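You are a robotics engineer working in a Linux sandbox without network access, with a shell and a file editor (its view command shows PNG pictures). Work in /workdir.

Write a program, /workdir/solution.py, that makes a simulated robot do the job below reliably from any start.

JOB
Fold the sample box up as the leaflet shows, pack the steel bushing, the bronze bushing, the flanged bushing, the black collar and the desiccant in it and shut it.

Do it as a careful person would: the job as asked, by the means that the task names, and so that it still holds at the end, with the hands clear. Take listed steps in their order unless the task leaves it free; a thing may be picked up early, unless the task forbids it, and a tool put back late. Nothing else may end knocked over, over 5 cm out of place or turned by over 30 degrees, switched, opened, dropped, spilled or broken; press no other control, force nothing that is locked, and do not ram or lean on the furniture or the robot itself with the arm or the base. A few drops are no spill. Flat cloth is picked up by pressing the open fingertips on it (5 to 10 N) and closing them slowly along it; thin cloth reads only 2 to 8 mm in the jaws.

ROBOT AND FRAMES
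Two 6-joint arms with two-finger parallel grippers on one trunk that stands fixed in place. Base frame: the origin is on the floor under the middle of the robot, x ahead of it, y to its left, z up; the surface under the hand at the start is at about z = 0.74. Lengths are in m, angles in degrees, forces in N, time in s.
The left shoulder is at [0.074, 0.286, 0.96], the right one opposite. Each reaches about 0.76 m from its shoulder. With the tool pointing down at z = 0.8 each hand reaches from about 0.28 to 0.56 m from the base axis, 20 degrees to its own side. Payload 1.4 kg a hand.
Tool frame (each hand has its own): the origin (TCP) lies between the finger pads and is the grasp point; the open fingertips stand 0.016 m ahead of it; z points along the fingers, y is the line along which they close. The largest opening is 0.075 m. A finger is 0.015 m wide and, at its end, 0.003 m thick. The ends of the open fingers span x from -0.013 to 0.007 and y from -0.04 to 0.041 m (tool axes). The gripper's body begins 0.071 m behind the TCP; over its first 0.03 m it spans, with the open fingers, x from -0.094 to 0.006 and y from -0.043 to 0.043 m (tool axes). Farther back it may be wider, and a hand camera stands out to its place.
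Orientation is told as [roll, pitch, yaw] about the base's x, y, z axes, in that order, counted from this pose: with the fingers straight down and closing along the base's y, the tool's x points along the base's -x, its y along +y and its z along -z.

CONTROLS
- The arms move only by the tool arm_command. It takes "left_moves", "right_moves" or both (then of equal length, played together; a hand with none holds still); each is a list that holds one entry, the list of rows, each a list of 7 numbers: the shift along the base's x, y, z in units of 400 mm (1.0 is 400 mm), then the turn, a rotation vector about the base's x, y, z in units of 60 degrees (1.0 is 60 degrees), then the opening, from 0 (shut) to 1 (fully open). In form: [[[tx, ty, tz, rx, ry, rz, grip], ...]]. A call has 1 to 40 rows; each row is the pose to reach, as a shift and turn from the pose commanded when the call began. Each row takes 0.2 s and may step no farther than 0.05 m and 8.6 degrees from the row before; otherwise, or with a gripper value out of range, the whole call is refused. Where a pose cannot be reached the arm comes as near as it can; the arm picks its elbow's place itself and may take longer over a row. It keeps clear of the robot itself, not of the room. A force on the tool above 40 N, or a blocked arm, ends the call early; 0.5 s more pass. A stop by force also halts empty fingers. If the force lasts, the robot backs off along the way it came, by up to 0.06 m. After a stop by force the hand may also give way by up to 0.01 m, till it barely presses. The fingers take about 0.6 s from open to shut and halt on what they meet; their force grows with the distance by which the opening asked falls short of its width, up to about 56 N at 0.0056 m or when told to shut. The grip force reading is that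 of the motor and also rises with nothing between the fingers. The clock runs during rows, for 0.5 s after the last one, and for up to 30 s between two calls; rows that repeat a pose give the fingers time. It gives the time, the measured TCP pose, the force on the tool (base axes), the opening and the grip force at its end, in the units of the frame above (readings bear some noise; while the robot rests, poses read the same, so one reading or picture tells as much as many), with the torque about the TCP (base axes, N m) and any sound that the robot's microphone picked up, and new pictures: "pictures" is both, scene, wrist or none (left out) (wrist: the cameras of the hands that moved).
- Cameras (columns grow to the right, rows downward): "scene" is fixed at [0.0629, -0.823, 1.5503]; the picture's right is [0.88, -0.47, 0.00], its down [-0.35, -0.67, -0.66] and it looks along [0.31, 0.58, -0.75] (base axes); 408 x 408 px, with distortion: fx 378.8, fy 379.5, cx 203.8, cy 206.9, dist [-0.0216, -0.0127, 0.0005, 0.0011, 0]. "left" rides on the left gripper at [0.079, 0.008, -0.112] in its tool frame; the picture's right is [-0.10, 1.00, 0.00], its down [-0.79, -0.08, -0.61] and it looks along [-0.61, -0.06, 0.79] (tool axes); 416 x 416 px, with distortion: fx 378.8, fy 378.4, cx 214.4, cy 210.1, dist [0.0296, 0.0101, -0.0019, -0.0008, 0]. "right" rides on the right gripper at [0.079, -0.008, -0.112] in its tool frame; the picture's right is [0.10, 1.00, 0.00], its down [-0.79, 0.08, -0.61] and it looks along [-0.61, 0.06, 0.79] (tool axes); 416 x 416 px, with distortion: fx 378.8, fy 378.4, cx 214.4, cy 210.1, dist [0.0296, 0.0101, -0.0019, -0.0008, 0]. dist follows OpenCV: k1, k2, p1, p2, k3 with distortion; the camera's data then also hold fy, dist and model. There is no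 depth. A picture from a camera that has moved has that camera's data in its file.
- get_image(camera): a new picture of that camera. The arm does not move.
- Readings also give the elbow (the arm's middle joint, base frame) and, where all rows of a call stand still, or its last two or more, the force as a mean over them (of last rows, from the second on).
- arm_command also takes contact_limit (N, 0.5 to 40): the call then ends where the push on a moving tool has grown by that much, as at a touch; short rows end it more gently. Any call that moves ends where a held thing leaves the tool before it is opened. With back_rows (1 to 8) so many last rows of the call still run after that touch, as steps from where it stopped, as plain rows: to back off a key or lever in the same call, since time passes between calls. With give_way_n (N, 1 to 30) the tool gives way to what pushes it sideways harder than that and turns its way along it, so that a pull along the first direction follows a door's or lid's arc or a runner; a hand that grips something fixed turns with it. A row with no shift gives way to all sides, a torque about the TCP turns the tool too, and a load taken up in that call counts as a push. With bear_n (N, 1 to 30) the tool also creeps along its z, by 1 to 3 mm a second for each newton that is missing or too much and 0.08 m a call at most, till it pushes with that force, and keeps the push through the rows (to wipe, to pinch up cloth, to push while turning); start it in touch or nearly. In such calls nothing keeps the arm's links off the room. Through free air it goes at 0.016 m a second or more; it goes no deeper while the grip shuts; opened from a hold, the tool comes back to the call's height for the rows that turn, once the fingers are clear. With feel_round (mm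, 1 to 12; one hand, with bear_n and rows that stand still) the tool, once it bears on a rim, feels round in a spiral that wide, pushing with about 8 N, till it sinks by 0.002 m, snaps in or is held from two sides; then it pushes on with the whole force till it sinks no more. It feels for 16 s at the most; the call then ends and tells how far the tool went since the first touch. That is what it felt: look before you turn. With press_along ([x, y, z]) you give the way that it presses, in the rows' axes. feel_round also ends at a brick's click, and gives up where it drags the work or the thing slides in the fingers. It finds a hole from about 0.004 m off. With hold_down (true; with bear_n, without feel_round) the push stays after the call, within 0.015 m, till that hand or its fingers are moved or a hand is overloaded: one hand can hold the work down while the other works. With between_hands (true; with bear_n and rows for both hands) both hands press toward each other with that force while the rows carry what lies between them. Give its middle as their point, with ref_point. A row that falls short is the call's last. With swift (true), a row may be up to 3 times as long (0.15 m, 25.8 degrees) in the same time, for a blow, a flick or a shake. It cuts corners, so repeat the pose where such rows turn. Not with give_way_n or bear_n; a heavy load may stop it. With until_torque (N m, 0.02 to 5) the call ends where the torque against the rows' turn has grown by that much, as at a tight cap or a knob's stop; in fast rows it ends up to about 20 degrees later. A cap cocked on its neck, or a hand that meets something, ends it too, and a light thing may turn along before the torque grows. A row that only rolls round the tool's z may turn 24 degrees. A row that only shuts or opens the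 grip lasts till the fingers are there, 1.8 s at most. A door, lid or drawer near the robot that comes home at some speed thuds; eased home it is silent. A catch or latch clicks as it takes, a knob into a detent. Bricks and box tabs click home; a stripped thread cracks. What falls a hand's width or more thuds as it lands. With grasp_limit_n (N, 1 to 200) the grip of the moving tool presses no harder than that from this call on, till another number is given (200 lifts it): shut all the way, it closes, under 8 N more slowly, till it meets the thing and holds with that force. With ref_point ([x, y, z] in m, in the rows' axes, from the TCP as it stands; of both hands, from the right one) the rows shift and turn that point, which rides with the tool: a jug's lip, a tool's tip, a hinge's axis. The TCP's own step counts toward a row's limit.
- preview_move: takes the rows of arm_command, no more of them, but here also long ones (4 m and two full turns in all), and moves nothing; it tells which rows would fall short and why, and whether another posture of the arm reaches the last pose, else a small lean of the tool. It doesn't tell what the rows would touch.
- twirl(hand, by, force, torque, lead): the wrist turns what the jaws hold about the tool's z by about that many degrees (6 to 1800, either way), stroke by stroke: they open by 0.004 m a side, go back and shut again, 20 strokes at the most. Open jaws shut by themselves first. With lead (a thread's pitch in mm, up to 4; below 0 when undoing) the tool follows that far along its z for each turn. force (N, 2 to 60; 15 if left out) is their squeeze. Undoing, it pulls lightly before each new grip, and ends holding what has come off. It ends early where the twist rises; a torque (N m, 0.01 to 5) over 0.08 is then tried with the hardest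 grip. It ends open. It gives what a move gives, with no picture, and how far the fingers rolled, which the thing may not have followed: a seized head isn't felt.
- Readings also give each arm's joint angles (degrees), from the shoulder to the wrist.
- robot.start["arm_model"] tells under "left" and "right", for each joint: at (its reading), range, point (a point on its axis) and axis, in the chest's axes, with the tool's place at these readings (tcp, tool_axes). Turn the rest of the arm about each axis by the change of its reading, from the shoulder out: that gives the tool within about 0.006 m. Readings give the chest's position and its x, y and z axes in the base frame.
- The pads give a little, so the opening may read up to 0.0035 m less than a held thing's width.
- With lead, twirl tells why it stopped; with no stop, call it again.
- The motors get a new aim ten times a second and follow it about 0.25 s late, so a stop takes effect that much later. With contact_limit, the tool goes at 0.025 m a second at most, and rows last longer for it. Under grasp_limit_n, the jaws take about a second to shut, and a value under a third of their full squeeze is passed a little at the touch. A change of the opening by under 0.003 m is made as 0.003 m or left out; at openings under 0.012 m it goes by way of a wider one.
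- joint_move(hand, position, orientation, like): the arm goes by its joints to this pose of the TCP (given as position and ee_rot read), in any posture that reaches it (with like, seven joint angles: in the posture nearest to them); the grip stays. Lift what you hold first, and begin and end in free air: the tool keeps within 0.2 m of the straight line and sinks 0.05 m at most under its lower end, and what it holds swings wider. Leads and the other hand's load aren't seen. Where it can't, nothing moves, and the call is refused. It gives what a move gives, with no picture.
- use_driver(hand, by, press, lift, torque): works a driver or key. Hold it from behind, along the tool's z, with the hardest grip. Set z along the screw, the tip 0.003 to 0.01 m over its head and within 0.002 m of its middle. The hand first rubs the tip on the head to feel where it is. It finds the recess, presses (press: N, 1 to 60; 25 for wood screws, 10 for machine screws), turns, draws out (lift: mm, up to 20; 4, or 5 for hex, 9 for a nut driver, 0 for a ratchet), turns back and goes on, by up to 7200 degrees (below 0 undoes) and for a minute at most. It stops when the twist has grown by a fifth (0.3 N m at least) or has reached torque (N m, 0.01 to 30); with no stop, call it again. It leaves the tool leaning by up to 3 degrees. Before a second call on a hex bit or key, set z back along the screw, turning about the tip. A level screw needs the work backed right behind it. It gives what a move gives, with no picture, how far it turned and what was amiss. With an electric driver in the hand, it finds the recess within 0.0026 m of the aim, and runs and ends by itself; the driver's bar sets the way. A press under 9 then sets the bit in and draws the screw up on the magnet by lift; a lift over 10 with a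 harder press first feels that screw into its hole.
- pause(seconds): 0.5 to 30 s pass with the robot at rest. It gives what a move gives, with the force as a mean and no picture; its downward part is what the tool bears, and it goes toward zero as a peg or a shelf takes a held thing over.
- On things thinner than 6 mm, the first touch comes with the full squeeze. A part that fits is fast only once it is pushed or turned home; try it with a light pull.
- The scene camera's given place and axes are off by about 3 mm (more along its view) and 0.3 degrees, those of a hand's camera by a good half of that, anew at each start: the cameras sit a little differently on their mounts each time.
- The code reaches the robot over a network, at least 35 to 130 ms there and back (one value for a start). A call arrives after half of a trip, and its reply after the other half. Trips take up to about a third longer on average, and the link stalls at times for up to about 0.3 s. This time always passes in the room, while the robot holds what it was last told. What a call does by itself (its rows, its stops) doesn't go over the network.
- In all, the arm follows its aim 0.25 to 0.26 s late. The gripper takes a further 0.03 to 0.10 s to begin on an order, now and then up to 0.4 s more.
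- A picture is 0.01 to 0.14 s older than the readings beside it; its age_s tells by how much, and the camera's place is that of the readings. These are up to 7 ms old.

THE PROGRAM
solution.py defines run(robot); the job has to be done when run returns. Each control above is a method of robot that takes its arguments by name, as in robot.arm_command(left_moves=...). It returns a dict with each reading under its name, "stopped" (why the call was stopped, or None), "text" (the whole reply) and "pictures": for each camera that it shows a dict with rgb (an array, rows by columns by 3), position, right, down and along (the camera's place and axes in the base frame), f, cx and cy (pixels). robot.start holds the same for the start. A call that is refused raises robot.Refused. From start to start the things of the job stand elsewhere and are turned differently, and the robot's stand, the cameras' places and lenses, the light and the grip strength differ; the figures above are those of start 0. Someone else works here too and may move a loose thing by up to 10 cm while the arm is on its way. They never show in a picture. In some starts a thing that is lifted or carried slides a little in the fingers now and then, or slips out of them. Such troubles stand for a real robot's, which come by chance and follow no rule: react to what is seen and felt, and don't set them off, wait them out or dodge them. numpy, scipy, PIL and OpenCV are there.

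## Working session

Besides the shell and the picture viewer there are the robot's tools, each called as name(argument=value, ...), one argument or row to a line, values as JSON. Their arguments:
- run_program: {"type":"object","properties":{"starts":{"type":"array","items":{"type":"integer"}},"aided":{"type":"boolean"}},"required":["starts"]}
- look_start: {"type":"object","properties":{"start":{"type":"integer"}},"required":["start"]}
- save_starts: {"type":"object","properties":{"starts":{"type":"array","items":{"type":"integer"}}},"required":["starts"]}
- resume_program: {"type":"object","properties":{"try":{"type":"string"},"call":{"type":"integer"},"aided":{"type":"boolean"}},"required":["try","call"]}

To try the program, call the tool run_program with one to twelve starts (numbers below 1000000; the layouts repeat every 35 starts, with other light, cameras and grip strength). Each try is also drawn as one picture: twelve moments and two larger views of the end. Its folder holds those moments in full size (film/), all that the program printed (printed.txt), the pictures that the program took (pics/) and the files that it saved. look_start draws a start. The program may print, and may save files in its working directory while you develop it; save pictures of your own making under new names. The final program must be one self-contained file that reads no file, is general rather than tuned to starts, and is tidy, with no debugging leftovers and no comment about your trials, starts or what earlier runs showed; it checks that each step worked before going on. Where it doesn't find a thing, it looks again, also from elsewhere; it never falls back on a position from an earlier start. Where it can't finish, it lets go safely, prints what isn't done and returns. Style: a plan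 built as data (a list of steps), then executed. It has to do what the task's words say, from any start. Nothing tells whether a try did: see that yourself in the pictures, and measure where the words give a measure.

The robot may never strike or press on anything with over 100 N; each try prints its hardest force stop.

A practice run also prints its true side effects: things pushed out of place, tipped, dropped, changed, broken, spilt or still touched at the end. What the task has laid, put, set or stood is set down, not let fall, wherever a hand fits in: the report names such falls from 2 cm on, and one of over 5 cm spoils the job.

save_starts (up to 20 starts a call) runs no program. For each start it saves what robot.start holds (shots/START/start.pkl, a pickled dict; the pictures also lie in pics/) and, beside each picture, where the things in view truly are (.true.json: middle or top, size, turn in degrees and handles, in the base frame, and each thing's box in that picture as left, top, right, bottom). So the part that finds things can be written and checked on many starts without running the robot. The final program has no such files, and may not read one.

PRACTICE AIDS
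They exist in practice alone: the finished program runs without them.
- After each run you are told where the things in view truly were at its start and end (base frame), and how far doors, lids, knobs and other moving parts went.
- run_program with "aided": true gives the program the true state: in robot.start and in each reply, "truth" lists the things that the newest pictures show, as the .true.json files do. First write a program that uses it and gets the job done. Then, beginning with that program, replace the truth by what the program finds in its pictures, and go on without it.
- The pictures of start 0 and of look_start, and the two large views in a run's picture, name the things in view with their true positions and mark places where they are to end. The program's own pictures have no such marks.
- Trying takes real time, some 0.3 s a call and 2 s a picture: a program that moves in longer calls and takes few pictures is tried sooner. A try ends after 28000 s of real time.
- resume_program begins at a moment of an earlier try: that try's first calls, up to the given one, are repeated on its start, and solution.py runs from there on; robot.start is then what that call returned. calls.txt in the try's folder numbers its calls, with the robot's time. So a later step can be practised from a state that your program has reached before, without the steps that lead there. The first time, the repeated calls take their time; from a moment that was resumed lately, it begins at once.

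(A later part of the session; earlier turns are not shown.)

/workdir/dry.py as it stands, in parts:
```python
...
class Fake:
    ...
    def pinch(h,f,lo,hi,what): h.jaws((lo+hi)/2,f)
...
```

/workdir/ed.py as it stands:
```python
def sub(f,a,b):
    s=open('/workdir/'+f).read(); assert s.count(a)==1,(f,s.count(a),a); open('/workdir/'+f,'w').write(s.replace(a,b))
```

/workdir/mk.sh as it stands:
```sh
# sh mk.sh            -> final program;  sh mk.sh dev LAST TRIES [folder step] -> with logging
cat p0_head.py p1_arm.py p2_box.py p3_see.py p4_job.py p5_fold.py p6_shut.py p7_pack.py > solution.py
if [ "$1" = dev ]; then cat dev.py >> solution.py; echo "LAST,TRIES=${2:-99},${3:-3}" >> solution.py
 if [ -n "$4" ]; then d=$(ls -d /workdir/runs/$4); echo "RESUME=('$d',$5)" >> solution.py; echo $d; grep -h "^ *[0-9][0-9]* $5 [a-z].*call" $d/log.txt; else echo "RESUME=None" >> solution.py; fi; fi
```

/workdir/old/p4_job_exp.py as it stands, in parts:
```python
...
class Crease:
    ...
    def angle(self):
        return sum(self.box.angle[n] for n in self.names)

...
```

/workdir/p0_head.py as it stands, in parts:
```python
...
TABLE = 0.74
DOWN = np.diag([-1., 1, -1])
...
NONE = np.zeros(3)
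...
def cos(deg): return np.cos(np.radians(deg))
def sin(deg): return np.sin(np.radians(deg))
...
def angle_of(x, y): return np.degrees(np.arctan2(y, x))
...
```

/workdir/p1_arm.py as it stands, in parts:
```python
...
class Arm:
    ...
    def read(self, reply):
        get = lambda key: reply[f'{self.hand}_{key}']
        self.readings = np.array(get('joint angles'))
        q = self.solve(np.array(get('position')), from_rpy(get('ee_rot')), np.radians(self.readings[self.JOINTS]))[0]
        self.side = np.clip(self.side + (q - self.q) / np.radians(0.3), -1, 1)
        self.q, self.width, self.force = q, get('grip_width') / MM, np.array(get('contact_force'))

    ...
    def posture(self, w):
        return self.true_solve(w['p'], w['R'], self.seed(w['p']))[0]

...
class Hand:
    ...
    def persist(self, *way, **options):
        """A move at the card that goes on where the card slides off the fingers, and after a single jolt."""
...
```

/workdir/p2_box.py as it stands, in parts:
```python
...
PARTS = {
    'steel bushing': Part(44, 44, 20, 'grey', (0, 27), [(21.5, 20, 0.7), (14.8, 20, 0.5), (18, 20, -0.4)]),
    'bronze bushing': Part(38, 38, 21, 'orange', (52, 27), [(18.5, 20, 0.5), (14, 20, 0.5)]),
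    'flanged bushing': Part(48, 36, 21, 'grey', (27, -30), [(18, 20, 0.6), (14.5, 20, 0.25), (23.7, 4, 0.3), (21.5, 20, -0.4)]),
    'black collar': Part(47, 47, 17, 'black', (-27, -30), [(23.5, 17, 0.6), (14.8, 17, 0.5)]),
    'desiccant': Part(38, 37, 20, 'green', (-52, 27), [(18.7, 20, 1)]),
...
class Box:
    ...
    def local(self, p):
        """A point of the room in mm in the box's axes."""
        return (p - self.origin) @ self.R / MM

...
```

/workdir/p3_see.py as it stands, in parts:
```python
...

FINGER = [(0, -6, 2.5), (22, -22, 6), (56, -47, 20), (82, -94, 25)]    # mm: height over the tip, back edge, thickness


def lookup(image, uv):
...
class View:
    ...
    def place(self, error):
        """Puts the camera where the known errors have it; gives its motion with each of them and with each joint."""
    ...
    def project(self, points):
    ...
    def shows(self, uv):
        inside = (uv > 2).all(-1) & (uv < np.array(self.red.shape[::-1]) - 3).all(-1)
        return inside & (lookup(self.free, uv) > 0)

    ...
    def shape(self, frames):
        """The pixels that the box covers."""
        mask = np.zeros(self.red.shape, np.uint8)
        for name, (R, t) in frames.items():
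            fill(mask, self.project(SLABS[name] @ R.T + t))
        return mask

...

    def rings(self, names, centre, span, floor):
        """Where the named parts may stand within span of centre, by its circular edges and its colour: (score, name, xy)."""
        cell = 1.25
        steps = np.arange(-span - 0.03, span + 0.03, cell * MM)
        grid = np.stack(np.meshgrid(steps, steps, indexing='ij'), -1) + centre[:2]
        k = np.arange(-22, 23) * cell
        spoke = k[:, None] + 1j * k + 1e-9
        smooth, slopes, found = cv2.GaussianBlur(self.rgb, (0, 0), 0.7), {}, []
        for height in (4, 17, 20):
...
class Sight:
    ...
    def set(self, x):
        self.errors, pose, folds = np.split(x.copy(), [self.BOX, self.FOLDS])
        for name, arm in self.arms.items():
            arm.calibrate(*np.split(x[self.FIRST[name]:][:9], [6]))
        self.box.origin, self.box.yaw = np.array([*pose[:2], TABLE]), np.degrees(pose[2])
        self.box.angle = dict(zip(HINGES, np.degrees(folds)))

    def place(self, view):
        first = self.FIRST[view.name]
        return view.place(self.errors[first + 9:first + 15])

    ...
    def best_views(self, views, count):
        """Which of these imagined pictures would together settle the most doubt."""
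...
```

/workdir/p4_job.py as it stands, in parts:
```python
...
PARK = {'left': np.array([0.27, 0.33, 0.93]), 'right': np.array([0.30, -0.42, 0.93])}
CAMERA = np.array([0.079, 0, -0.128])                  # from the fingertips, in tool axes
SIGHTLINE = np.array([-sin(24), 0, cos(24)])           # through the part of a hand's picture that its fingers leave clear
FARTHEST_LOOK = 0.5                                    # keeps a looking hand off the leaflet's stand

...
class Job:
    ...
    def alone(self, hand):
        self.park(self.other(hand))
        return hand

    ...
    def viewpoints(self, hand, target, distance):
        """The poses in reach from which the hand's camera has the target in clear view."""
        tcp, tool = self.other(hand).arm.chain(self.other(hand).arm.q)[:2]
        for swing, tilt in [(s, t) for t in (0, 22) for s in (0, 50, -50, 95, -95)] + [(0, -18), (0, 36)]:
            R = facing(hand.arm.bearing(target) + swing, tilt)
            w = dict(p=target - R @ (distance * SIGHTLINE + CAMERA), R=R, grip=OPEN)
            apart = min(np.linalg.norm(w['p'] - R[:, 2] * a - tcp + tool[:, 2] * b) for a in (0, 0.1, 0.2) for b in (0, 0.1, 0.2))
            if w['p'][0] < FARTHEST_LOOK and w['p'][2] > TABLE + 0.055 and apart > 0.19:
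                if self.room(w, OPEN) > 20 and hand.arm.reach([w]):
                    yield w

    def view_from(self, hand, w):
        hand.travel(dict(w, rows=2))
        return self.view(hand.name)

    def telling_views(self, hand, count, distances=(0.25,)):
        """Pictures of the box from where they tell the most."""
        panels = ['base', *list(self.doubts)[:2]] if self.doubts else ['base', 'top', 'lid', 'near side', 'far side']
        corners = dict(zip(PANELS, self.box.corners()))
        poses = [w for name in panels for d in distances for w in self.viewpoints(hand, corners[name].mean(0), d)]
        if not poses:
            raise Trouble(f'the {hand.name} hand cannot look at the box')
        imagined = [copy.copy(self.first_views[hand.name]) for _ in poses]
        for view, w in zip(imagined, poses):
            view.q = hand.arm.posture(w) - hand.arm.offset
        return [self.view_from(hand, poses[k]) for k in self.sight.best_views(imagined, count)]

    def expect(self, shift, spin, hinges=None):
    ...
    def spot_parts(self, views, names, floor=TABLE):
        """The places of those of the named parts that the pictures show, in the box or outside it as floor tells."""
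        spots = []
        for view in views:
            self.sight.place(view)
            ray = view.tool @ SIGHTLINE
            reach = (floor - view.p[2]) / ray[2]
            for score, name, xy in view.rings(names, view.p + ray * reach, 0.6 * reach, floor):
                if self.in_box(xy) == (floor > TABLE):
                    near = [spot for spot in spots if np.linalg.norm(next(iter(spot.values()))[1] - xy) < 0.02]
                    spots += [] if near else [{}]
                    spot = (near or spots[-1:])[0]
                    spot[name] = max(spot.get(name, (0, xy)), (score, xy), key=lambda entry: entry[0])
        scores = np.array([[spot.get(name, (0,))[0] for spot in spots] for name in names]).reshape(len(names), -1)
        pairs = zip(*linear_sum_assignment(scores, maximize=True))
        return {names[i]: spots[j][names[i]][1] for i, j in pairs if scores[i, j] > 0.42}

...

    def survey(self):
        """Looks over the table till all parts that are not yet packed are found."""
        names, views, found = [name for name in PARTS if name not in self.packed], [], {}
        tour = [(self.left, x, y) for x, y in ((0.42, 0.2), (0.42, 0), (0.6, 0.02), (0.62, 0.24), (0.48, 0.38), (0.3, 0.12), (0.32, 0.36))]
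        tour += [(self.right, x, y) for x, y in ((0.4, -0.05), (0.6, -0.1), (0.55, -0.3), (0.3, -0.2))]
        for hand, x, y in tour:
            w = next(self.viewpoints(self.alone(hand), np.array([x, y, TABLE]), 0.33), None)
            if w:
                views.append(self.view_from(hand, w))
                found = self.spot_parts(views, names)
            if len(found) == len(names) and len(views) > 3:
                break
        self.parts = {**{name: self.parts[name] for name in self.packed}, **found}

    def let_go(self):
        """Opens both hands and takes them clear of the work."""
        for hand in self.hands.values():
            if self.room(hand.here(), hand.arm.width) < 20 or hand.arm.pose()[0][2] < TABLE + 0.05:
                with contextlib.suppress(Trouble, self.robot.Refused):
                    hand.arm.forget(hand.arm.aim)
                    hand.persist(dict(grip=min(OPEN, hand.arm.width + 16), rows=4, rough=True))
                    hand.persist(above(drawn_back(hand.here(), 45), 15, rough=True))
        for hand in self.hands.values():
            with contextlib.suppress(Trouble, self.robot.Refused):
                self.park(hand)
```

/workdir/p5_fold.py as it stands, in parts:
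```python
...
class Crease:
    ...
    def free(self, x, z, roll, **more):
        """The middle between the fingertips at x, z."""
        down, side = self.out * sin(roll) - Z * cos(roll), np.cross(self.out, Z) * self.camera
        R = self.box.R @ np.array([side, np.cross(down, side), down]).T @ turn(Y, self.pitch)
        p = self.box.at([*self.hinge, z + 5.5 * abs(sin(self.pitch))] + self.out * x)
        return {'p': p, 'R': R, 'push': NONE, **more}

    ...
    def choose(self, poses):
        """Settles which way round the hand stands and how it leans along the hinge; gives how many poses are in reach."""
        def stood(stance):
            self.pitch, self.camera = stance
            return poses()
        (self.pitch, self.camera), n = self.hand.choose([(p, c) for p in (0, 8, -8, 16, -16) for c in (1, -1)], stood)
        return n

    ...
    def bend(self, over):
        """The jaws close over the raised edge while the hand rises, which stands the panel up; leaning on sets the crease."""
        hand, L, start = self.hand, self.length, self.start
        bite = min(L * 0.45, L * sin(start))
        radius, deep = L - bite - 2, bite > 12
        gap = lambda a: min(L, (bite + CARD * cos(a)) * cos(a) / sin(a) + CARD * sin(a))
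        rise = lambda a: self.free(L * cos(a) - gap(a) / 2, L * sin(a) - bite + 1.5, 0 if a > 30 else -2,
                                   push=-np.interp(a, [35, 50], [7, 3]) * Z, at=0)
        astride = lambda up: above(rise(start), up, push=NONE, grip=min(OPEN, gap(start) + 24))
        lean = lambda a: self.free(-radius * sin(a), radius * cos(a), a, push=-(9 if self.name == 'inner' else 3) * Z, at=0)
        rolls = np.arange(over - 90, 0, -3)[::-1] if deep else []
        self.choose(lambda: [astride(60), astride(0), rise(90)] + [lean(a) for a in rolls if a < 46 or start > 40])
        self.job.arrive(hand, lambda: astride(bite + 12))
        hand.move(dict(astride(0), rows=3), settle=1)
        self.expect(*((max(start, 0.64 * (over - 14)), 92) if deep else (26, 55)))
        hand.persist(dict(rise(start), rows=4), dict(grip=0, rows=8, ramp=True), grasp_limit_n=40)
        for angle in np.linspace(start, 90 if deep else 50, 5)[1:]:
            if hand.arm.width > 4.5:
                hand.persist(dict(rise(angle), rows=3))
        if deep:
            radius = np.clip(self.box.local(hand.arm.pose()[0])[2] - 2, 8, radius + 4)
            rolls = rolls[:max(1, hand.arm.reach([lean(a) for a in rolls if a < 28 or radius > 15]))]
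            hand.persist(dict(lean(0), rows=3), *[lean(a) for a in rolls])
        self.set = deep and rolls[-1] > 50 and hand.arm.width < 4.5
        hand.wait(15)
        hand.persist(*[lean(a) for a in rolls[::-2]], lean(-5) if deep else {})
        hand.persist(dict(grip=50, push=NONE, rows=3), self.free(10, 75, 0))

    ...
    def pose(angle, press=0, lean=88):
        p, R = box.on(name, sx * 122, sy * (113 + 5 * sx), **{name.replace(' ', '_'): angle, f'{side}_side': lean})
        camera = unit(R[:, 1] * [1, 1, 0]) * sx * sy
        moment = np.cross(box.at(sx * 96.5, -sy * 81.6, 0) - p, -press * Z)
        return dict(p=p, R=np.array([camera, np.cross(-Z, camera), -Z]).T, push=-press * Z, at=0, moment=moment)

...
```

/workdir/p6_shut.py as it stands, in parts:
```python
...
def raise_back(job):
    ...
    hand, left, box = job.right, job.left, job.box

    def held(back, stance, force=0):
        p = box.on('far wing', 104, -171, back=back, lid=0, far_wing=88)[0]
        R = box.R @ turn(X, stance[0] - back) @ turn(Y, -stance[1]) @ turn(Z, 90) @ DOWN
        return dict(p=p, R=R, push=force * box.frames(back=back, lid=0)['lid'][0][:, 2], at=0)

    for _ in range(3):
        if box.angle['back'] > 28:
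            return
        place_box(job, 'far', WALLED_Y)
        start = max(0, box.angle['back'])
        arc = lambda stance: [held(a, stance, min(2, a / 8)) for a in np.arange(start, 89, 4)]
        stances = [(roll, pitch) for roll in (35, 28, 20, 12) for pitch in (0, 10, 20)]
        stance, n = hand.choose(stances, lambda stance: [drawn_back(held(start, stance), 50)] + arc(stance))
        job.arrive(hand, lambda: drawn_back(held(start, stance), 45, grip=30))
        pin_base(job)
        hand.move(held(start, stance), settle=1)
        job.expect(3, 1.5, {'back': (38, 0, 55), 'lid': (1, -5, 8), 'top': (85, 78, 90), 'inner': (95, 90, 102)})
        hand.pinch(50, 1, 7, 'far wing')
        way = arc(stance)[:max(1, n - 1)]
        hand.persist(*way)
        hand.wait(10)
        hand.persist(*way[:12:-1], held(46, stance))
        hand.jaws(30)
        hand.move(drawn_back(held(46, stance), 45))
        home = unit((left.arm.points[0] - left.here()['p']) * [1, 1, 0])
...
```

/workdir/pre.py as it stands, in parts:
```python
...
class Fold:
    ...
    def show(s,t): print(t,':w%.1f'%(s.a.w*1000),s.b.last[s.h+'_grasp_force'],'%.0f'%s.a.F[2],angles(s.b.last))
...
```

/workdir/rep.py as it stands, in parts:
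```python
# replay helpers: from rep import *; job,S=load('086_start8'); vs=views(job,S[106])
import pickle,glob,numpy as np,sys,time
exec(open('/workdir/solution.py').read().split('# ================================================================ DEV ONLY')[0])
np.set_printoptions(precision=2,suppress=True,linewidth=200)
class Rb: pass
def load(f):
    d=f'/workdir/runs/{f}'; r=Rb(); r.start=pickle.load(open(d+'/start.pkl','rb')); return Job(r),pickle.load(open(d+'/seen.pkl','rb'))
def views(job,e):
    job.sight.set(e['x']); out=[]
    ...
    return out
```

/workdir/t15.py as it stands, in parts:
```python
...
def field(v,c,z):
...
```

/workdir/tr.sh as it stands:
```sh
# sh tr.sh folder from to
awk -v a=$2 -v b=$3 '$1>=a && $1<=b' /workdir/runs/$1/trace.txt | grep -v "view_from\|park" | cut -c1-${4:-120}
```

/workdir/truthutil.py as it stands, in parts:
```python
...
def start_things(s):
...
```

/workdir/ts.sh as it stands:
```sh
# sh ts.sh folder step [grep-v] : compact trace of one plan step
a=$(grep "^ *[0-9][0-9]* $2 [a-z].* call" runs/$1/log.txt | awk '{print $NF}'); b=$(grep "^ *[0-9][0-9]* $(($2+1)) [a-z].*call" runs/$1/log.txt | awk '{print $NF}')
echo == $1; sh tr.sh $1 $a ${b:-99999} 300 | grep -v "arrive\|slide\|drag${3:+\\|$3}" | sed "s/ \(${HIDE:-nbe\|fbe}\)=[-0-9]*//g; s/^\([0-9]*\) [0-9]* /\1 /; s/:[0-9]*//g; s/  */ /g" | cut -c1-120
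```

```bash
cd /workdir; python3 - <<'E'
from ed import sub
s=open('p4_job.py').read()
a=s.index('    def survey(self):'); b=s.index('    def let_go(self):')
s=s[:a]+'''    def survey(self):
        """Looks over the table, each time where it is least well seen so far, till all parts that are not yet packed are found."""
        names, views, found = [name for name in PARTS if name not in self.packed], [], {}
        cells = np.mgrid[0.24:0.77:0.02, -0.5:0.45:0.02, TABLE:1].reshape(3, -1).T
        targets = np.mgrid[0.3:0.7:0.13, -0.4:0.45:0.16, TABLE:1].reshape(3, -1).T + np.random.uniform(-0.03, 0.03) * (X + Y)
        poses = [(hand, w) for hand in (self.right, self.left) for target in targets for w in self.viewpoints(self.alone(hand), target, 0.35)]
        clear = np.array([self.imagine(hand, w).clarity(cells) for hand, w in poses])
        need = np.where(cells[:, 1] > self.box.origin[1] + 0.12, 1, 0.05)
        while len(views) < (5 if len(found) == len(names) else 16):
            k = np.argmax(clear @ need)
            need, clear[k] = need * (1 - 0.85 * clear[k]), 0
            views.append(self.view_from(self.alone(poses[k][0]), poses[k][1]))
            found = self.spot_parts(views, names)
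        self.parts = {**{name: self.parts[name] for name in self.packed}, **found}

'''+s[b:]
open('p4_job.py','w').write(s)
sub('p4_job.py','''        imagined = [copy.copy(self.first_views[hand.name]) for _ in poses]
        for view, w in zip(imagined, poses):
            view.q = hand.arm.posture(w) - hand.arm.offset
        return [self.view_from(hand, poses[k]) for k in self.sight.best_views(imagined, count)]
''','''        return [self.view_from(hand, poses[k]) for k in self.sight.best_views([self.imagine(hand, w) for w in poses], count)]
''')
sub('p4_job.py','''    def telling_views(''','''    def imagine(self, hand, w):
        """The view that the hand's camera would have from a way point."""
        view = copy.copy(self.first_views[hand.name])
        view.q = hand.arm.posture(w) - hand.arm.offset
        self.sight.place(view)
        return view

    def telling_views(''')
sub('p4_job.py','''            ray = view.tool @ SIGHTLINE
            reach = (floor - view.p[2]) / ray[2]
            for score, name, xy in view.rings(names, view.p + ray * reach, 0.6 * reach, floor):''','''            for score, name, xy in view.rings(names, *view.field(floor), floor):''')
sub('p4_job.py','''SIGHTLINE = np.array([-sin(24), 0, cos(24)])           # through the part of a hand's picture that its fingers leave clear
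''','')
sub('p3_see.py','''FINGER = [(0, -6, 2.5), (22, -22, 6), (56, -47, 20), (82, -94, 25)]    # mm: height over the tip, back edge, thickness
''','''FINGER = [(0, -6, 2.5), (22, -22, 6), (56, -47, 20), (82, -94, 25)]    # mm: height over the tip, back edge, thickness
SIGHTLINE = np.array([-sin(24), 0, cos(24)])           # through the part of a hand's picture that its fingers leave clear
''')
sub('p3_see.py','''    def rings(self''','''    def field(self, floor):
        """The middle and half the width of the patch of a level plane in which a hand's picture is searched for parts."""
        ray = self.tool @ SIGHTLINE
        reach = (floor - self.p[2]) / ray[2]
        return self.p + ray * reach, 0.6 * reach

    def clarity(self, spots):
        """From 0 to 1, how well a part at each of these spots on the table would show."""
        centre, span = self.field(TABLE)
        rims = spots[:, None] + [(0.03 * cos(a), 0.03 * sin(a), 0.02) for a in range(0, 360, 60)]
        slant = angle_of(self.p[2] - TABLE, np.linalg.norm((spots - self.p)[:, :2], axis=1))
        return np.interp(slant, [42, 60], [1, 0]) * self.shows(self.project(rims)).all(1) * (np.abs(spots - centre) < span).all(1)

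    def rings(self''')
# bend: re-grip, stance
sub('p5_fold.py','''        (self.pitch, self.camera), n = self.hand.choose([(p, c) for p in (0, 8, -8, 16, -16) for c in (1, -1)], stood)''',
'''        ways = (1,) if self.name in ('flap', 'far wing') else (1, -1)      # there its body must keep off the panel raised before
        (self.pitch, self.camera), n = self.hand.choose([(p, c) for p in (0, 8, -8, 16, -16) for c in ways], stood)''')
sub('p5_fold.py','''            radius = np.clip(self.box.local(hand.arm.pose()[0])[2] - 2, 8, radius + 4)
            rolls = rolls[:max(1, hand.arm.reach([lean(a) for a in rolls if a < 28 or radius > 15]))]
''','''            if self.box.local(hand.arm.pose()[0])[2] < 19:
                hand.persist(dict(push=NONE, rows=2), dict(grip=13, rows=4), self.free(3, radius + 4, 0, rows=3), settle=1)
                hand.pinch(40, 1, 7, self.name)
            radius = np.clip(self.box.local(hand.arm.pose()[0])[2] - 2, 15, radius + 4)
            rolls = rolls[:max(1, hand.arm.reach([lean(a) for a in rolls]))]
''')
sub('p6_shut.py',"""        if box.angle['back'] > 28:""","""        if box.angle['back'] + box.angle['lid'] > 30:""")
sub('p6_shut.py',"""'lid': (1, -5, 8), 'top'""","""'lid': (2, -5, 20), 'top'""")
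E
sed -n '/^class Sight/,$p' p3_see.py; cat dry.py | head -50
```

```text
class Sight:
    """One running estimate: for each camera its arm's joint offsets and shift and its mount; then the box's pose and hinges."""
    FIRST, BOX, FOLDS = {'left': 0, 'right': 15, 'scene': 30}, 45, 48
    JITTER = np.radians([0.08, 0.08, 0.08, 0.15, 0.15, 0.2])
    TOLERANCE = np.radians(np.r_[([0.5] * 6 + [0.12] * 6 + [0.4] * 3) * 2, [90] * 15, 0.12, 0.12, 0.5, [1] * len(HINGES)])

    def __init__(self, arms, box):
        self.arms, self.box = arms, box
        hand = np.r_[np.radians([0.7, 0.6, 0.9, 2.5, 2.5, 3]), [0.0015] * 3, [0.0025] * 3, np.radians([0.25] * 3)]
        scene = np.r_[[1e-6] * 9, [0.005] * 3, np.radians([0.35] * 3)]
        self.cov = np.diag(np.r_[hand, hand, scene, [1e-4] * 3, np.radians([0.2] * len(HINGES))] ** 2)
        self.errors = np.zeros(self.BOX)

    def get(self):
        box = self.box
        return np.r_[self.errors, box.origin[:2], np.radians([box.yaw] + [box.angle[name] for name in HINGES])]

    def set(self, x):
        self.errors, pose, folds = np.split(x.copy(), [self.BOX, self.FOLDS])
        for name, arm in self.arms.items():
            arm.calibrate(*np.split(x[self.FIRST[name]:][:9], [6]))
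        self.box.origin, self.box.yaw = np.array([*pose[:2], TABLE]), np.degrees(pose[2])
        self.box.angle = dict(zip(HINGES, np.degrees(folds)))

    def place(self, view):
        first = self.FIRST[view.name]
        return view.place(self.errors[first + 9:first + 15])

    def loosen(self, shift, spin):
        """The box may have moved so far (mm, degrees), and its folds may have crept."""
        creep = [0.05 + abs(self.box.angle[name]) / 300 for name in HINGES]
        drift = np.radians(([0.02] * 6 + [0] * 9) * 2 + [0] * 15)
        self.cov += np.diag(np.r_[drift, shift * MM, shift * MM, np.radians([spin] + creep)] ** 2)

    def settle(self, name, angle, spread):
        """A hinge's angle is known from elsewhere, to within so many degrees."""
        k, self.box.angle[name] = self.FOLDS + HINGES.index(name), angle
        self.cov[k] = self.cov[:, k] = 0
        self.cov[k, k] = np.radians(spread) ** 2

    def box_twists(self, frames):
        """For each panel, its motion with the box's pose and with each hinge."""
        twists = {'base': np.zeros((3 + len(HINGES), 6))}
        twists['base'][:3] = [[*X, 0, 0, 0], [*Y, 0, 0, 0], [*np.cross(self.box.origin, Z), *Z]]
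        for k, name in enumerate(HINGES):
            parent, hinge, way, _ = PANELS[name]
            R, t = frames[parent]
            axis, point = R @ np.cross([*way, 0], Z), R @ np.array([*hinge, CARD / 2]) * MM + t
            twists[name] = twists[parent].copy()
            twists[name][3 + k] = [*np.cross(point, axis), *axis]
        return np.array([twists[name] for name in PANELS])

    def jacobian(self, view, twists, panels, points, normals):
        """How the outline's points move across their edges with the estimate, and with the play of the view's own arm."""
        wrench, first = view.wrench(points, normals), self.FIRST[view.name]
        J, own = np.zeros((len(points), len(self.cov))), -wrench @ self.place(view).T
        J[:, first:first + 15] = own[:, :15]
        J[:, self.BOX:] = np.einsum('nkj,nj->nk', twists[panels], wrench)
        return J, own[:, 15:]

    def best_views(self, views, count):
        """Which of these imagined pictures would together settle the most doubt."""
        frames, gains, chosen = self.box.frames(), [], []
        twists, known = self.box_twists(frames), np.linalg.inv(self.cov)
        for view in views:
            self.place(view)
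            J, play = (part / 3 for part in self.jacobian(view, twists, *view.outline(frames, 12)))
            gains.append(J.T @ J - J.T @ play @ np.linalg.solve(play.T @ play + np.diag(self.JITTER ** -2), play.T @ J))
        for _ in range(min(count, len(views))):
            doubt = lambda k: np.inf if k in chosen else np.linalg.inv(known + gains[k]).diagonal() @ self.TOLERANCE ** -2
            chosen.append(min(range(len(views)), key=doubt))
            known += gains[chosen[-1]]
        return chosen

    def fit(self, views, reaches=(36, 24, 14, 8, 5, 3, 3)):
        """Fits the box's outline to the pictures, from coarse to fine; gives the covariance that results."""
        prior, n = self.get(), len(self.cov)
        weight = np.diag(np.r_[np.zeros(n), np.tile(self.JITTER ** -2, len(views))])
        weight[:n, :n] = np.linalg.inv(self.cov)
        x = np.zeros(len(weight))
        for reach in reaches:
            frames = self.box.frames()
            twists, rows, shifts = self.box_twists(frames), [], []
            for k, view in enumerate(views):
                view.jitter = x[n + 6 * k:][:6]
                self.place(view)
                *outline, shift = view.edges(frames, reach)
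                J = np.zeros((len(shift), len(x)))
                J[:, :n], J[:, n + 6 * k:n + 6 * k + 6] = self.jacobian(view, twists, *outline)
                rows.append(J)
                shifts.append(shift)
            J, shift, step = np.vstack(rows), np.concatenate(shifts), np.zeros(len(x))
            for scale in reach * np.array([1, 0.5, 0.3, 0.25]):
                w = 1 / (1 + ((shift - J @ step) / scale) ** 2) / (2 + reach / 3) ** 2
                total = (J.T * w) @ J + weight
                step = np.linalg.solve(total, (J.T * w) @ shift - weight @ x)
            x = x + step
            self.set(prior + x[:n])
        for k, view in enumerate(views):
            view.jitter = x[n + 6 * k:][:6]
            self.place(view)
        return np.linalg.inv(total)[:n, :n]

    def misfit(self, views, **angles):
        """The pixels in which the box's shape and the pictures disagree, as a share of those it covers."""
        frames, wrong, covered = self.box.frames(**angles), 0, 1
        for view in views:
            shape = view.shape(frames)
            wrong += np.sum(np.maximum(view.evidence * (1 - 2. * shape), 0))
            covered += view.covered
        return wrong / covered

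    def weigh(self, views):
        """Prepares the pictures for misfit, from where the box is taken to be."""
        frames = self.box.frames()
        for view in views:
            shape = view.shape(frames)
            view.evidence = view.card(shape) * cv2.dilate(shape, np.ones((101, 101), np.uint8))
            view.covered = np.sum(shape & view.free)

    def update(self, views, ranges=None):
        """Takes in new pictures. For the hinges in ranges, all angles in between are tried. Gives the misfit."""
        prior, cov = self.get(), self.fit(views)
        self.weigh(views)
        misfit = self.misfit(views)
        for name, (low, high) in (ranges or {}).items():
            key = name.replace(' ', '_')
            other = min(np.arange(low, high + 1, 3), key=lambda a: self.misfit(views, **{key: a}))
            if abs(other - self.box.angle[name]) > 5:
                before = self.get()
                prior[self.FOLDS + HINGES.index(name)] = np.radians(other)
                self.set(prior)
                again = self.fit(views)
                if self.misfit(views) < misfit - 0.002:
                    cov, misfit = again, self.misfit(views)
                else:
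                    self.set(before)
        self.cov = cov
        return misfit

    def find_fingertips(self, views):
        """The fingertips in the mean of a hand's pictures tell how its camera sits."""
        view, first = views[0], self.FIRST[views[0].name] + 9
        grey = np.mean([v.rgb.mean(2) for v in views], 0)
        for s in (-1, 1):
            camera = self.place(view)[9:15]
            points = view.on_hand([(3.5, s * view.width / 2, 0), (6, s * (view.width / 2 + 1), 0)])
            uv = view.project(points)
            u0, v0 = np.round(uv[1]).astype(int) - 18
            patch = grey[v0:v0 + 44, u0:u0 + 37]
            dark = patch < (np.percentile(patch, 5) + np.median(patch[:6])) / 2
            top = np.argmax(np.cumprod(dark[::-1].sum(1) > 1)[::-1])
            if 2 < top < 34:
                columns = np.flatnonzero(dark[top + 6])
                found = [u0 + (columns[0] - 0.5 if s > 0 else columns[-1] + 0.5), v0 + top - 0.5]
                H = np.zeros((2, len(self.cov)))
                H[:, first:first + 6] = -view.wrench(points, np.eye(2)) @ camera.T
                gain = self.cov @ H.T @ np.linalg.inv(H @ self.cov @ H.T + np.eye(2))
                self.set(self.get() + gain @ (found - uv.diagonal()))
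                self.cov -= gain @ H @ self.cov

    def find_box(self, views, swing):
        """Puts the box, turned by up to swing, where its ground plan best matches the pictures; gives the match, 1 at best."""
        cell, box, best = 0.006, self.box, (0,)
        grid = np.stack(np.meshgrid(np.arange(-0.2, 1.2, cell), np.arange(-1, 0.8, cell), indexing='ij'), -1)
        seen, slabs = np.zeros(grid.shape[:2], np.float32), [slab - box.origin for slab in box.corners()]
        for view in views:
            self.place(view)
            uv = view.project(np.dstack([grid, np.full(seen.shape, TABLE)]))
            seen += lookup(view.card().astype(np.float32), uv) * view.shows(uv)
        for spin in range(-swing, swing, 4):
            shape = np.zeros((121, 121), np.uint8)
            for slab in slabs:
                fill(shape, (slab @ turn(Z, spin).T)[:, 1::-1] / cell + 60)
            pattern = 2. * shape - cv2.dilate(shape, np.ones((9, 9), np.uint8))
            score = cv2.filter2D(np.clip(seen, -1, 1), -1, pattern, borderType=cv2.BORDER_CONSTANT) / np.abs(pattern).sum()
            best = max(best, (score.max(), spin, *grid.reshape(-1, 2)[score.argmax()]))
        if best[0] > 0.2:
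            box.yaw, box.origin = box.yaw + best[1], np.array([*best[2:], TABLE])
        return best[0]
import sys,pickle,time
for f in 'p0_head p1_arm p2_box p3_see p4_job p5_fold p6_shut p7_pack'.split(): exec(compile(open(f+'.py').read(),f,'exec'))
from truthutil import *
class Fake:
    class Refused(Exception): pass
    def __init__(s,n):
        s.start=pickle.load(open(f'shots/{n}/start.pkl','rb')); s.a={h:Arm(s.start,h) for h in PARK}; s.cmd={h:a.chain(a.q)[:2] for h,a in s.a.items()}; s.w={h:75 for h in PARK}; s.t=0; s.n=0; s.pics=0
    def reply(s):
        r=dict(stopped=None,heard='click'); s.n+=1
        for h,a in s.a.items():
            p,R=a.chain(a.q)[:2]; q=np.zeros(7); q[Arm.JOINTS]=np.degrees(a.q)
            r.update({h+'_position':p,h+'_ee_rot':to_rpy(R),h+'_joint angles':q,h+'_grip_width':max(9 if h=='left' else 3,s.w[h])*MM,h+'_contact_force':[0,0,0]})
        return r
    def go(s,h,p,R):
        a=s.a[h]; q=a.solve(p,R,a.q)[0]; a.q=q
    def arm_command(s,**k):
        h='left' if 'left_moves' in k else 'right'; p0,R0=s.cmd[h]
        for row in k[h+'_moves'][0]:
            s.cmd[h]=p0+np.array(row[:3])*0.4,Rot.from_rotvec(np.radians(np.array(row[3:6])*60)).as_matrix()@R0; s.go(h,*s.cmd[h]); s.w[h]=row[6]*75; s.t+=0.2
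        s.t+=0.7; return s.reply()
    def joint_move(s,hand,position,orientation,like): s.cmd[hand]=np.array(position),from_rpy(orientation); s.go(hand,*s.cmd[hand]); return s.reply()
    def pause(s,seconds): s.t+=seconds; return s.reply()
_choose=Hand.choose
def ch(hand,options,poses):
    o,n=_choose(hand,options,poses); m=len(poses(o))
    if n<m or V: print('   reach',o,n,m)
    return o,n
Hand.choose=ch
_init=Trouble.__init__
def ini(s,*a):
    import traceback
    _init(s,*a[:1]); print('   !!',a[0],'/'.join('%s:%d'%(x.name,x.lineno) for x in traceback.extract_stack()[-7:-1]), np.degrees(job.right.arm.q).round())
Trouble.__init__=ini
V=len(sys.argv)==2
for n in map(int,sys.argv[1:]):
    T=start_things(n); P={x['name']:np.array(x['centre'][:2]) for x in T if x['name'] in PARTS}
    for k in PARTS: P.setdefault(k,np.array([0.3,0.4]))
    def search(job,hand,swing=0):
        p,y=truth_pose(T); job.box.origin=np.array([*p,TABLE]); job.box.yaw=np.degrees(y); job.sight.loosen(5,1)
    def view(job,name): job.robot.pics+=1; return job.first_views[name]
    Job.search=search; Job.view=view; Job.digest=lambda j,v:True; Sight.find_fingertips=lambda s,v:0
    if not V: Job.look=lambda j,h,c=2:0
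    def pinch(h,f,lo,hi,what): h.jaws((lo+hi)/2,f)
    Hand.pinch=pinch
    Job.sight_part=lambda j,h,name,xy,floor=0:P[name]
    Job.spot_parts=lambda j,v,names,floor=TABLE:{k:P[k] for k in names if (np.abs(j.box.local([*P[k],TABLE])[:2])<(95,80)).all()==(floor>TABLE)}
    if '_carry' not in globals(): _carry=carry
    def carry(job,name,hand,pick,place,goal,floor=0):
        j=Hand.jaws
        def jaws(h,w,f=None):
```

```bash
cd /workdir; sh mk.sh dev; cat > t43.py <<'E'
from rep import *
job,S=load(sys.argv[1]); e=[e for e in S if 'names' in e][0]; views(job,e); job.park=lambda h:0
for h,a in job.arms.items(): a.q=a.posture(dict(p=PARK[h],R=DOWN))
got=[]; job.view_from=lambda h,w:(got.append((h,w)),print(h.name,w['p'],'tilt %.0f'%np.degrees(np.arccos(-w['R'][2,2]))))
job.spot_parts=lambda v,n:{}
t=time.time(); job.survey(); print(time.time()-t)
cells=np.mgrid[0.24:0.77:0.04,-0.2:0.45:0.04,TABLE:1]; c=np.array([job.imagine(h,w).clarity(cells.reshape(3,-1).T).reshape(cells.shape[1:3]) for h,w in got])
for i in range(c.shape[1])[::-1]: print('%.2f'%cells[0,i,0,0],*[''.join('%d'%min(9,v*10) for v in c[:n].max(0)[i][::-1]) for n in (5,8,16)])
E
python3 t43.py 094_start19; python3 dry.py 19 3 4 | tail -8
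```

```text
left [0.37 0.   0.93] tilt 0
left [0.4  0.44 0.93] tilt 0
right [ 0.44 -0.16  0.93] tilt 0
left [0.26 0.15 0.93] tilt 0
left [0.47 0.26 0.89] tilt 22
left [0.34 0.04 0.93] tilt 0
right [ 0.28 -0.17  0.93] tilt 0
right [ 0.5  -0.23  0.89] tilt 22
left [0.35 0.18 0.93] tilt 0
left [0.26 0.44 0.93] tilt 0
right [ 0.35 -0.14  0.93] tilt 0
left [0.34 0.23 0.93] tilt 0
left [0.34 0.36 0.93] tilt 0
right [ 0.41 -0.15  0.89] tilt 22
left [0.26 0.28 0.93] tilt 0
left [0.41 0.   0.89] tilt 22
2.0031309127807617
0.76 00000000000000000 00000000000000000 00000000000000000
0.72 00000000000000000 00000000000000000 00000000000000000
0.68 00000000000000000 00000000000000000 00000000001000000
0.64 10006000000000000 10006000000000070 10006000122012070
0.60 24679050000000000 24679056677130099 67779077677673499
0.56 35799568000000000 35799568899235890 89999998899787890
0.52 09999679900099000 09999679999299890 99999999999999899
0.48 99990799990099900 99990799999099990 99999999999999990
0.44 99999999999999900 99999999999999990 99999999999999999
0.40 99999989099999990 99999989099999990 99999999999999999
0.36 99999989909999999 99999989999999999 99999999999999999
0.32 09999999099999009 09999999099999999 99999999999999999
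0.28 09999999067990000 09999999079999990 99999999999999990
0.24 00000099056700000 00000099079999990 09999999979999990
   carry desiccant left 47 [ 0.36 -0.06] True
19 done t1417 n525 p62 cpu16
   reach (0, 1) 16 18
   carry black collar right 44 [ 0.36 -0.06] True
3 done t1501 n567 p65 cpu18
4 done t1461 n548 p63 cpu15
```

```bash
cd /workdir; cat truthutil.py | head -20; python3 - <<'E'
from truthutil import *
names=set()
for n in range(35):
    T=start_things(n); names|={t['name'] for t in T if 'sample box' not in t['name']}
print(names)
E
```

```text
import json,numpy as np
def truth_pose(things):
    d={x['name']:x for x in things}; c=np.array(d['sample box']['centre'])
    A=[];B=[]
    M={'back wall':[0,-.1053],'front wall':[0,.1053],'right side':[-.1202,0],'left side':[.1202,0],'wall top':[0,.1322],'inner wall':[0,.1585],'right back ear':[-.12,-.1047],'right front ear':[-.12,.1074],'left front ear':[.12,.1074],'left back ear':[.12,-.1047],'lid':[0,-.2051],'right lid wing':[-.1101,-.2083]}
    A.append([0,0]);B.append(c[:2])
    for k,v in M.items():
        if 'sample box '+k in d: A.append(v);B.append(d['sample box '+k]['centre'][:2])
    A=np.array(A)@[1,1j];B=np.array(B)@[1,1j]
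    r=np.sum((B-B.mean())*np.conj(A-A.mean()));r/=abs(r);t=B.mean()-r*A.mean()
    return np.array([t.real,t.imag]),np.angle(r)
def start_things(s):
    out={}
    for c in('scene','left','right'):
        for x in json.load(open(f'shots/{s}/pics/000_{c}.true.json'))['things']: out[x['name']]=x
    return list(out.values())
{'desiccant', 'black collar', 'flanged bushing', 'steel bushing', 'bronze bushing'}
```

```bash
cd /workdir; python3 - <<'E'
from ed import sub
sub('p4_job.py',"FARTHEST_LOOK = 0.5                                    # keeps a looking hand off the leaflet's stand","STAND = 0.5, 0.08                                      # a looking hand keeps off the leaflet's stand, beyond this x and right of this y")
sub('p4_job.py',"if w['p'][0] < FARTHEST_LOOK and w['p'][2] > TABLE + 0.055 and apart > 0.19:","if (w['p'][0] < STAND[0] or w['p'][1] > STAND[1]) and w['p'][2] > TABLE + 0.055 and apart > 0.19:")
sub('p4_job.py',"np.mgrid[0.3:0.7:0.13, -0.4:0.45:0.16, TABLE:1]","np.mgrid[0.3:0.75:0.1, -0.4:0.45:0.13, TABLE:1]")
sub('p3_see.py',"[42, 60], [1, 0]","[46, 64], [1, 0]")
E
sh mk.sh dev; python3 t43.py 094_start19
```

```text
left [0.35 0.21 0.93] tilt 0
right [ 0.35 -0.05  0.93] tilt 0
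right [ 0.34 -0.17  0.93] tilt 0
left [0.24 0.36 0.93] tilt 0
left [0.44 0.26 0.93] tilt 0
left [0.3  0.18 0.93] tilt 0
left [0.45 0.21 0.93] tilt 0
left [0.58 0.16 0.89] tilt 22
left [0.27 0.31 0.93] tilt 0
right [ 0.48 -0.18  0.89] tilt 22
right [ 0.25 -0.17  0.93] tilt 0
right [ 0.49 -0.07  0.89] tilt 22
left [0.57 0.36 0.89] tilt 22
left [0.34 0.37 0.93] tilt 0
left [0.57 0.26 0.89] tilt 22
left [0.44 0.14 0.93] tilt 0
4.094950437545776
0.76 00000000000000000 00000000665000000 06606660665112200
0.72 00000000000000000 00000900880000000 08888981883423300
0.68 00009999000000000 07999999990000000 09999999999874760
0.64 00009999000000000 79999999999900000 99999999999906970
0.60 07890990706789000 09999990799789000 99999999799999999
0.56 78990998990999900 78999999990999900 99999999999999999
0.52 09999999999999900 09999999999999900 99999999999999990
0.48 99999999999099900 99999999999099900 99999999999899900
0.44 99999999999909990 99999999999909990 99999999999999990
0.40 99909999009999999 99999999009999999 99999999999999999
0.36 09909990009999999 09909999009999999 99999999999999999
0.32 09999900009999900 09999909999999900 09999999999999999
0.28 09999900009000000 09999909999999000 09999999999999999
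0.24 99900000000000000 99900009909999000 99909909909999990
```

```bash
cd /workdir; sh mk.sh dev 99 2 094_start4 16
```

```text
/workdir/runs/094_start4
2143 16 fold up the flap call 775 
```

resume_program(
  try="094_start4",
  call=775,
  aided=true,
)

```text
start 4: the program ran to its end; ended at 3276 s after 464 calls; force stops 1, the hardest at 40 N; side effects: none; picture: runs/095_start4/film.png
truly, at the start (base frame, m): sample box middle [0.405, -0.231, 0.741], turned -151.0 degrees; steel bushing middle [0.456, 0.292, 0.75], turned 147.0 degrees; sample box inside top [0.406, -0.232, 0.743], turned -151.0 degrees; bronze bushing middle [0.408, 0.17, 0.75], turned 95.0 degrees; flanged bushing middle [0.617, -0.09, 0.75], turned -158.0 degrees; black collar middle [0.461, 0.009, 0.748], turned -116.0 degrees; sample box front wall middle [0.354, -0.138, 0.741], turned to -0.0 degrees (shut 90.0, open 0.0); sample box wall top middle [0.341, -0.115, 0.741], turned to -0.0 degrees (shut 90.0, open 0.0); sample box right front ear middle [0.248, -0.194, 0.741], turned to -0.0 degrees (shut 90.0, open 0.0); sample box inner wall middle [0.329, -0.092, 0.741], turned to 0.0 degrees (shut 90.0, open 0.0); sample box right side middle [0.3, -0.288, 0.741], turned to 0.0 degrees (shut 90.0, open 0.0); sample box left front ear middle [0.458, -0.079, 0.741], turned to -0.0 degrees (shut 90.0, open 0.0); sample box left side middle [0.51, -0.173, 0.741], turned to 0.0 degrees (shut 90.0, open 0.0); sample box back wall middle [0.456, -0.323, 0.741], turned to -0.0 degrees (shut 90.0, open 0.0); sample box right back ear middle [0.35, -0.38, 0.741], turned to 0.0 degrees (shut 90.0, open 0.0); sample box left back ear middle [0.56, -0.265, 0.741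], turned to 0.0 degrees (shut 90.0, open 0.0)
truly, at the end (base frame, m): sample box middle [0.369, -0.204, 0.741], turned -175.0 degrees; steel bushing middle [0.366, -0.178, 0.753], turned 62.0 degrees; bronze bushing middle [0.418, -0.173, 0.753], turned 29.0 degrees; black collar middle [0.335, -0.24, 0.751], turned -134.0 degrees; desiccant middle [0.312, -0.183, 0.753], turned 77.0 degrees; sample box lid flap middle [0.378, -0.309, 0.924], turned to 87.1 degrees (shut 90.0, open 0.0); sample box right lid wing middle [0.286, -0.316, 0.85], turned to 88.5 degrees (shut 90.0, open 0.0); sample box lid middle [0.38, -0.326, 0.846], turned to 52.0 degrees (shut 90.0, open 0.0); sample box right back ear middle [0.306, -0.291, 0.765], turned to 84.8 degrees (shut 90.0, open 0.0); sample box back wall middle [0.378, -0.305, 0.755], turned to 36.3 degrees (shut 90.0, open 0.0); sample box right side middle [0.272, -0.213, 0.765], turned to 89.4 degrees (shut 90.0, open 0.0); sample box left side middle [0.465, -0.196, 0.765], turned to 89.4 degrees (shut 90.0, open 0.0); sample box wall top middle [0.362, -0.126, 0.789], turned to 89.0 degrees (shut 90.0, open 0.0); sample box inner wall middle [0.362, -0.13, 0.766], turned to 90.2 degrees (shut 90.0, open 0.0)
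truly, parts that move: sample box front wall turns from 90 (shut) to 0 (open) degrees: -0 at the start, -1.7 to 90.6 on the way, 89.4 at the end; sample box wall top turns from 90 (shut) to 0 (open) degrees: -0 at the start, -0.1 to 90.7 on the way, 89 at the end; sample box right front ear turns from 90 (shut) to 0 (open) degrees: -0 at the start, -17 to 139.7 on the way, 89.6 at the end; sample box inner wall turns from 90 (shut) to 0 (open) degrees: 0 at the start, -1 to 122.8 on the way, 90.2 at the end; sample box right side turns from 90 (shut) to 0 (open) degrees: 0 at the start, 0 to 142.1 on the way, 89.4 at the end; sample box left front ear turns from 90 (shut) to 0 (open) degrees: -0 at the start, -27.8 to 138.8 on the way, 89.6 at the end; sample box left side turns from 90 (shut) to 0 (open) degrees: 0 at the start, 0 to 147.9 on the way, 89.4 at the end; sample box back wall turns from 90 (shut) to 0 (open) degrees: -0 at the start, -0.8 to 90.4 on the way, 36.3 at the end
26: the lid does not stay shut
FAILED 26 shut the lid
t3276 cpu40 |369 -204 5.1 0| fr=89 top=89 in=90 bk=36 lid=52 fl=87 ns=89 nfe=90 nbe=85 nw=88 fs=89 ffe=90 fbe=87 fw=88
```

```bash
cd /workdir; HIDE='ns\|fs\|nfe\|ffe\|nbe\|fbe\|fr\|top\|in' sh ts.sh 095_start4 26 | head -70; sed -n '/ 26 shut/,$p' runs/095_start4/log.txt | cut -c1-220
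```

```text
== 095_start4
1192 r close_lid/travel [ -19 -264 129] w0.0 g20 [0 0 1] |372 -227 -0.6 0| bk=37 fl=85 nw=90 fw=88
1193 r close_lid [ -11 -224 107] w0.0 g19 [-1 -1 2] |372 -227 -0.6 0| bk=39 fl=85 nw=90 fw=88
1194 l close_lid/travel [-39 87 91] w31.5 g0 [-1 2 1] |372 -227 -0.3 0| bk=39 fl=85 nw=90 fw=88
1195 l close_lid/travel [-34 87 92] w31.5 g0 [-3 4 0] |372 -227 -0.3 0| bk=39 fl=85 nw=90 fw=88
1196 l close_lid [-36 88 56] w31.5 g0 [ 0 -1 2] |372 -227 -0.3 0| bk=39 fl=85 nw=90 fw=88
1197 l close_lid [-34 87 58] w31.5 g0 [ 0 1 -3] |372 -227 -0.3 0| bk=39 fl=85 nw=90 fw=88
1198 l close_lid [-36 86 57] w13.3 g9 [-3 4 4] |372 -227 -0.6 0| bk=39 fl=85 nw=90 fw=88
1199 l close_lid [-36 86 57] w13.3 g9 [-4 5 4] |372 -227 -0.6 0| bk=39 fl=85 nw=90 fw=88
1200 l pinch/jaws [-36 86 57] w13.3 g8 [-4 5 4] |372 -227 -0.6 0| bk=39 fl=85 nw=90 fw=88
1201 r close_lid [-16 -27 159] w0.0 g19 [ 6 -4 0] |372 -227 -0.8 0| bk=39 lid=33 fl=85 nw=90 fw=88
1202 r close_lid/push_lid [-16 -14 147] w0.0 g19 [ 3 -2 2] |372 -227 -0.8 0| bk=39 lid=42 fl=85 nw=90 fw=88
1203 r close_lid/push_lid [-16 -3 135] w0.0 g20 [ 2 -2 2] |372 -227 -0.8 0| bk=39 lid=51 fl=85 nw=90 fw=88
1204 r close_lid/push_lid [-17 6 120] w0.0 g19 [0 0 4] |372 -227 -0.7 0| bk=39 lid=61 fl=85 nw=90 fw=88
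1205 l close_lid [-37 82 60] w10.6 g5 [-3 5 1] |372 -227 -0.3 0| bk=39 lid=61 fl=94 nw=90 fw=88
1206 r close_lid/push_lid [-17 11 108] w0.0 g19 [ 0 -1 4] |372 -227 -0.3 0| bk=39 lid=67 fl=96 nw=90 fw=88
1207 r close_lid/push_lid [-17 14 95] w0.0 g19 [1 0 5] |372 -227 -0.5 0| bk=90 lid=74 fl=101 nw=90 fw=88
1208 r close_lid/push_lid [-18 15 80] w0.0 g19 [ 0 -1 3] |372 -227 -0.7 0| bk=89 lid=84 fl=100 nw=90 fw=88
1209 l close_lid/jaws [-37 85 58] w19.8 g0 [-2 4 1] |372 -227 -0.5 0| bk=88 lid=86 fl=99 nw=90 fw=88
1210 l close_lid [-33 136 111] w19.8 g0 [ 3 -4 0] |372 -227 -0.6 0| bk=88 lid=87 fl=91 nw=90 fw=88
1211 r close_lid [-18 17 64] w0.0 g19 [-5 -1 6] |372 -227 -0.6 0| bk=90 lid=92 fl=88 nw=90 fw=88
1213 r close_lid [-18 -3 143] w0.0 g19 [ 0 0 -2] |372 -227 -0.5 0| bk=90 lid=61 fl=87 nw=90 fw=88
1221 r let_go [ 7 -17 162] w74.5 g0 [-2 -1 -3] |369 -204 5.6 0| bk=62 lid=62 fl=87 nw=89 fw=88
1222 r let_go [ 15 -14 221] w74.5 g0 [ 0 -1 -1] |369 -204 5.6 0| bk=52 lid=57 fl=87 nw=89 fw=88
3149 26 shut the lid call 1187 
3160   see#53 r2 mis0.06  d-1,-1,-0.1
3228   see#54 r3 mis0.07  d3,-38,-6.4 at 368,-203,5 bk=72~1/61 lid=53~2/63 fl=89~2/87 nbe=82~3/96 nw=92~1/89 fbe=84~2/87
3228   TROUBLE the lid does not stay shut
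3253   see#55 r3 mis0.17 REJECT d3,-38,-6.4 at 368,-203,5 bk=72~1/52 lid=53~2/57 nbe=82~3/87 nw=92~1/89 fbe=84~2/87
3272   see#56 r4 mis0.65 REJECT d97,32,-46.0 at 369,-203,5 bk=72~1/52 lid=53~2/57 nbe=82~3/87 nw=92~2/89
```

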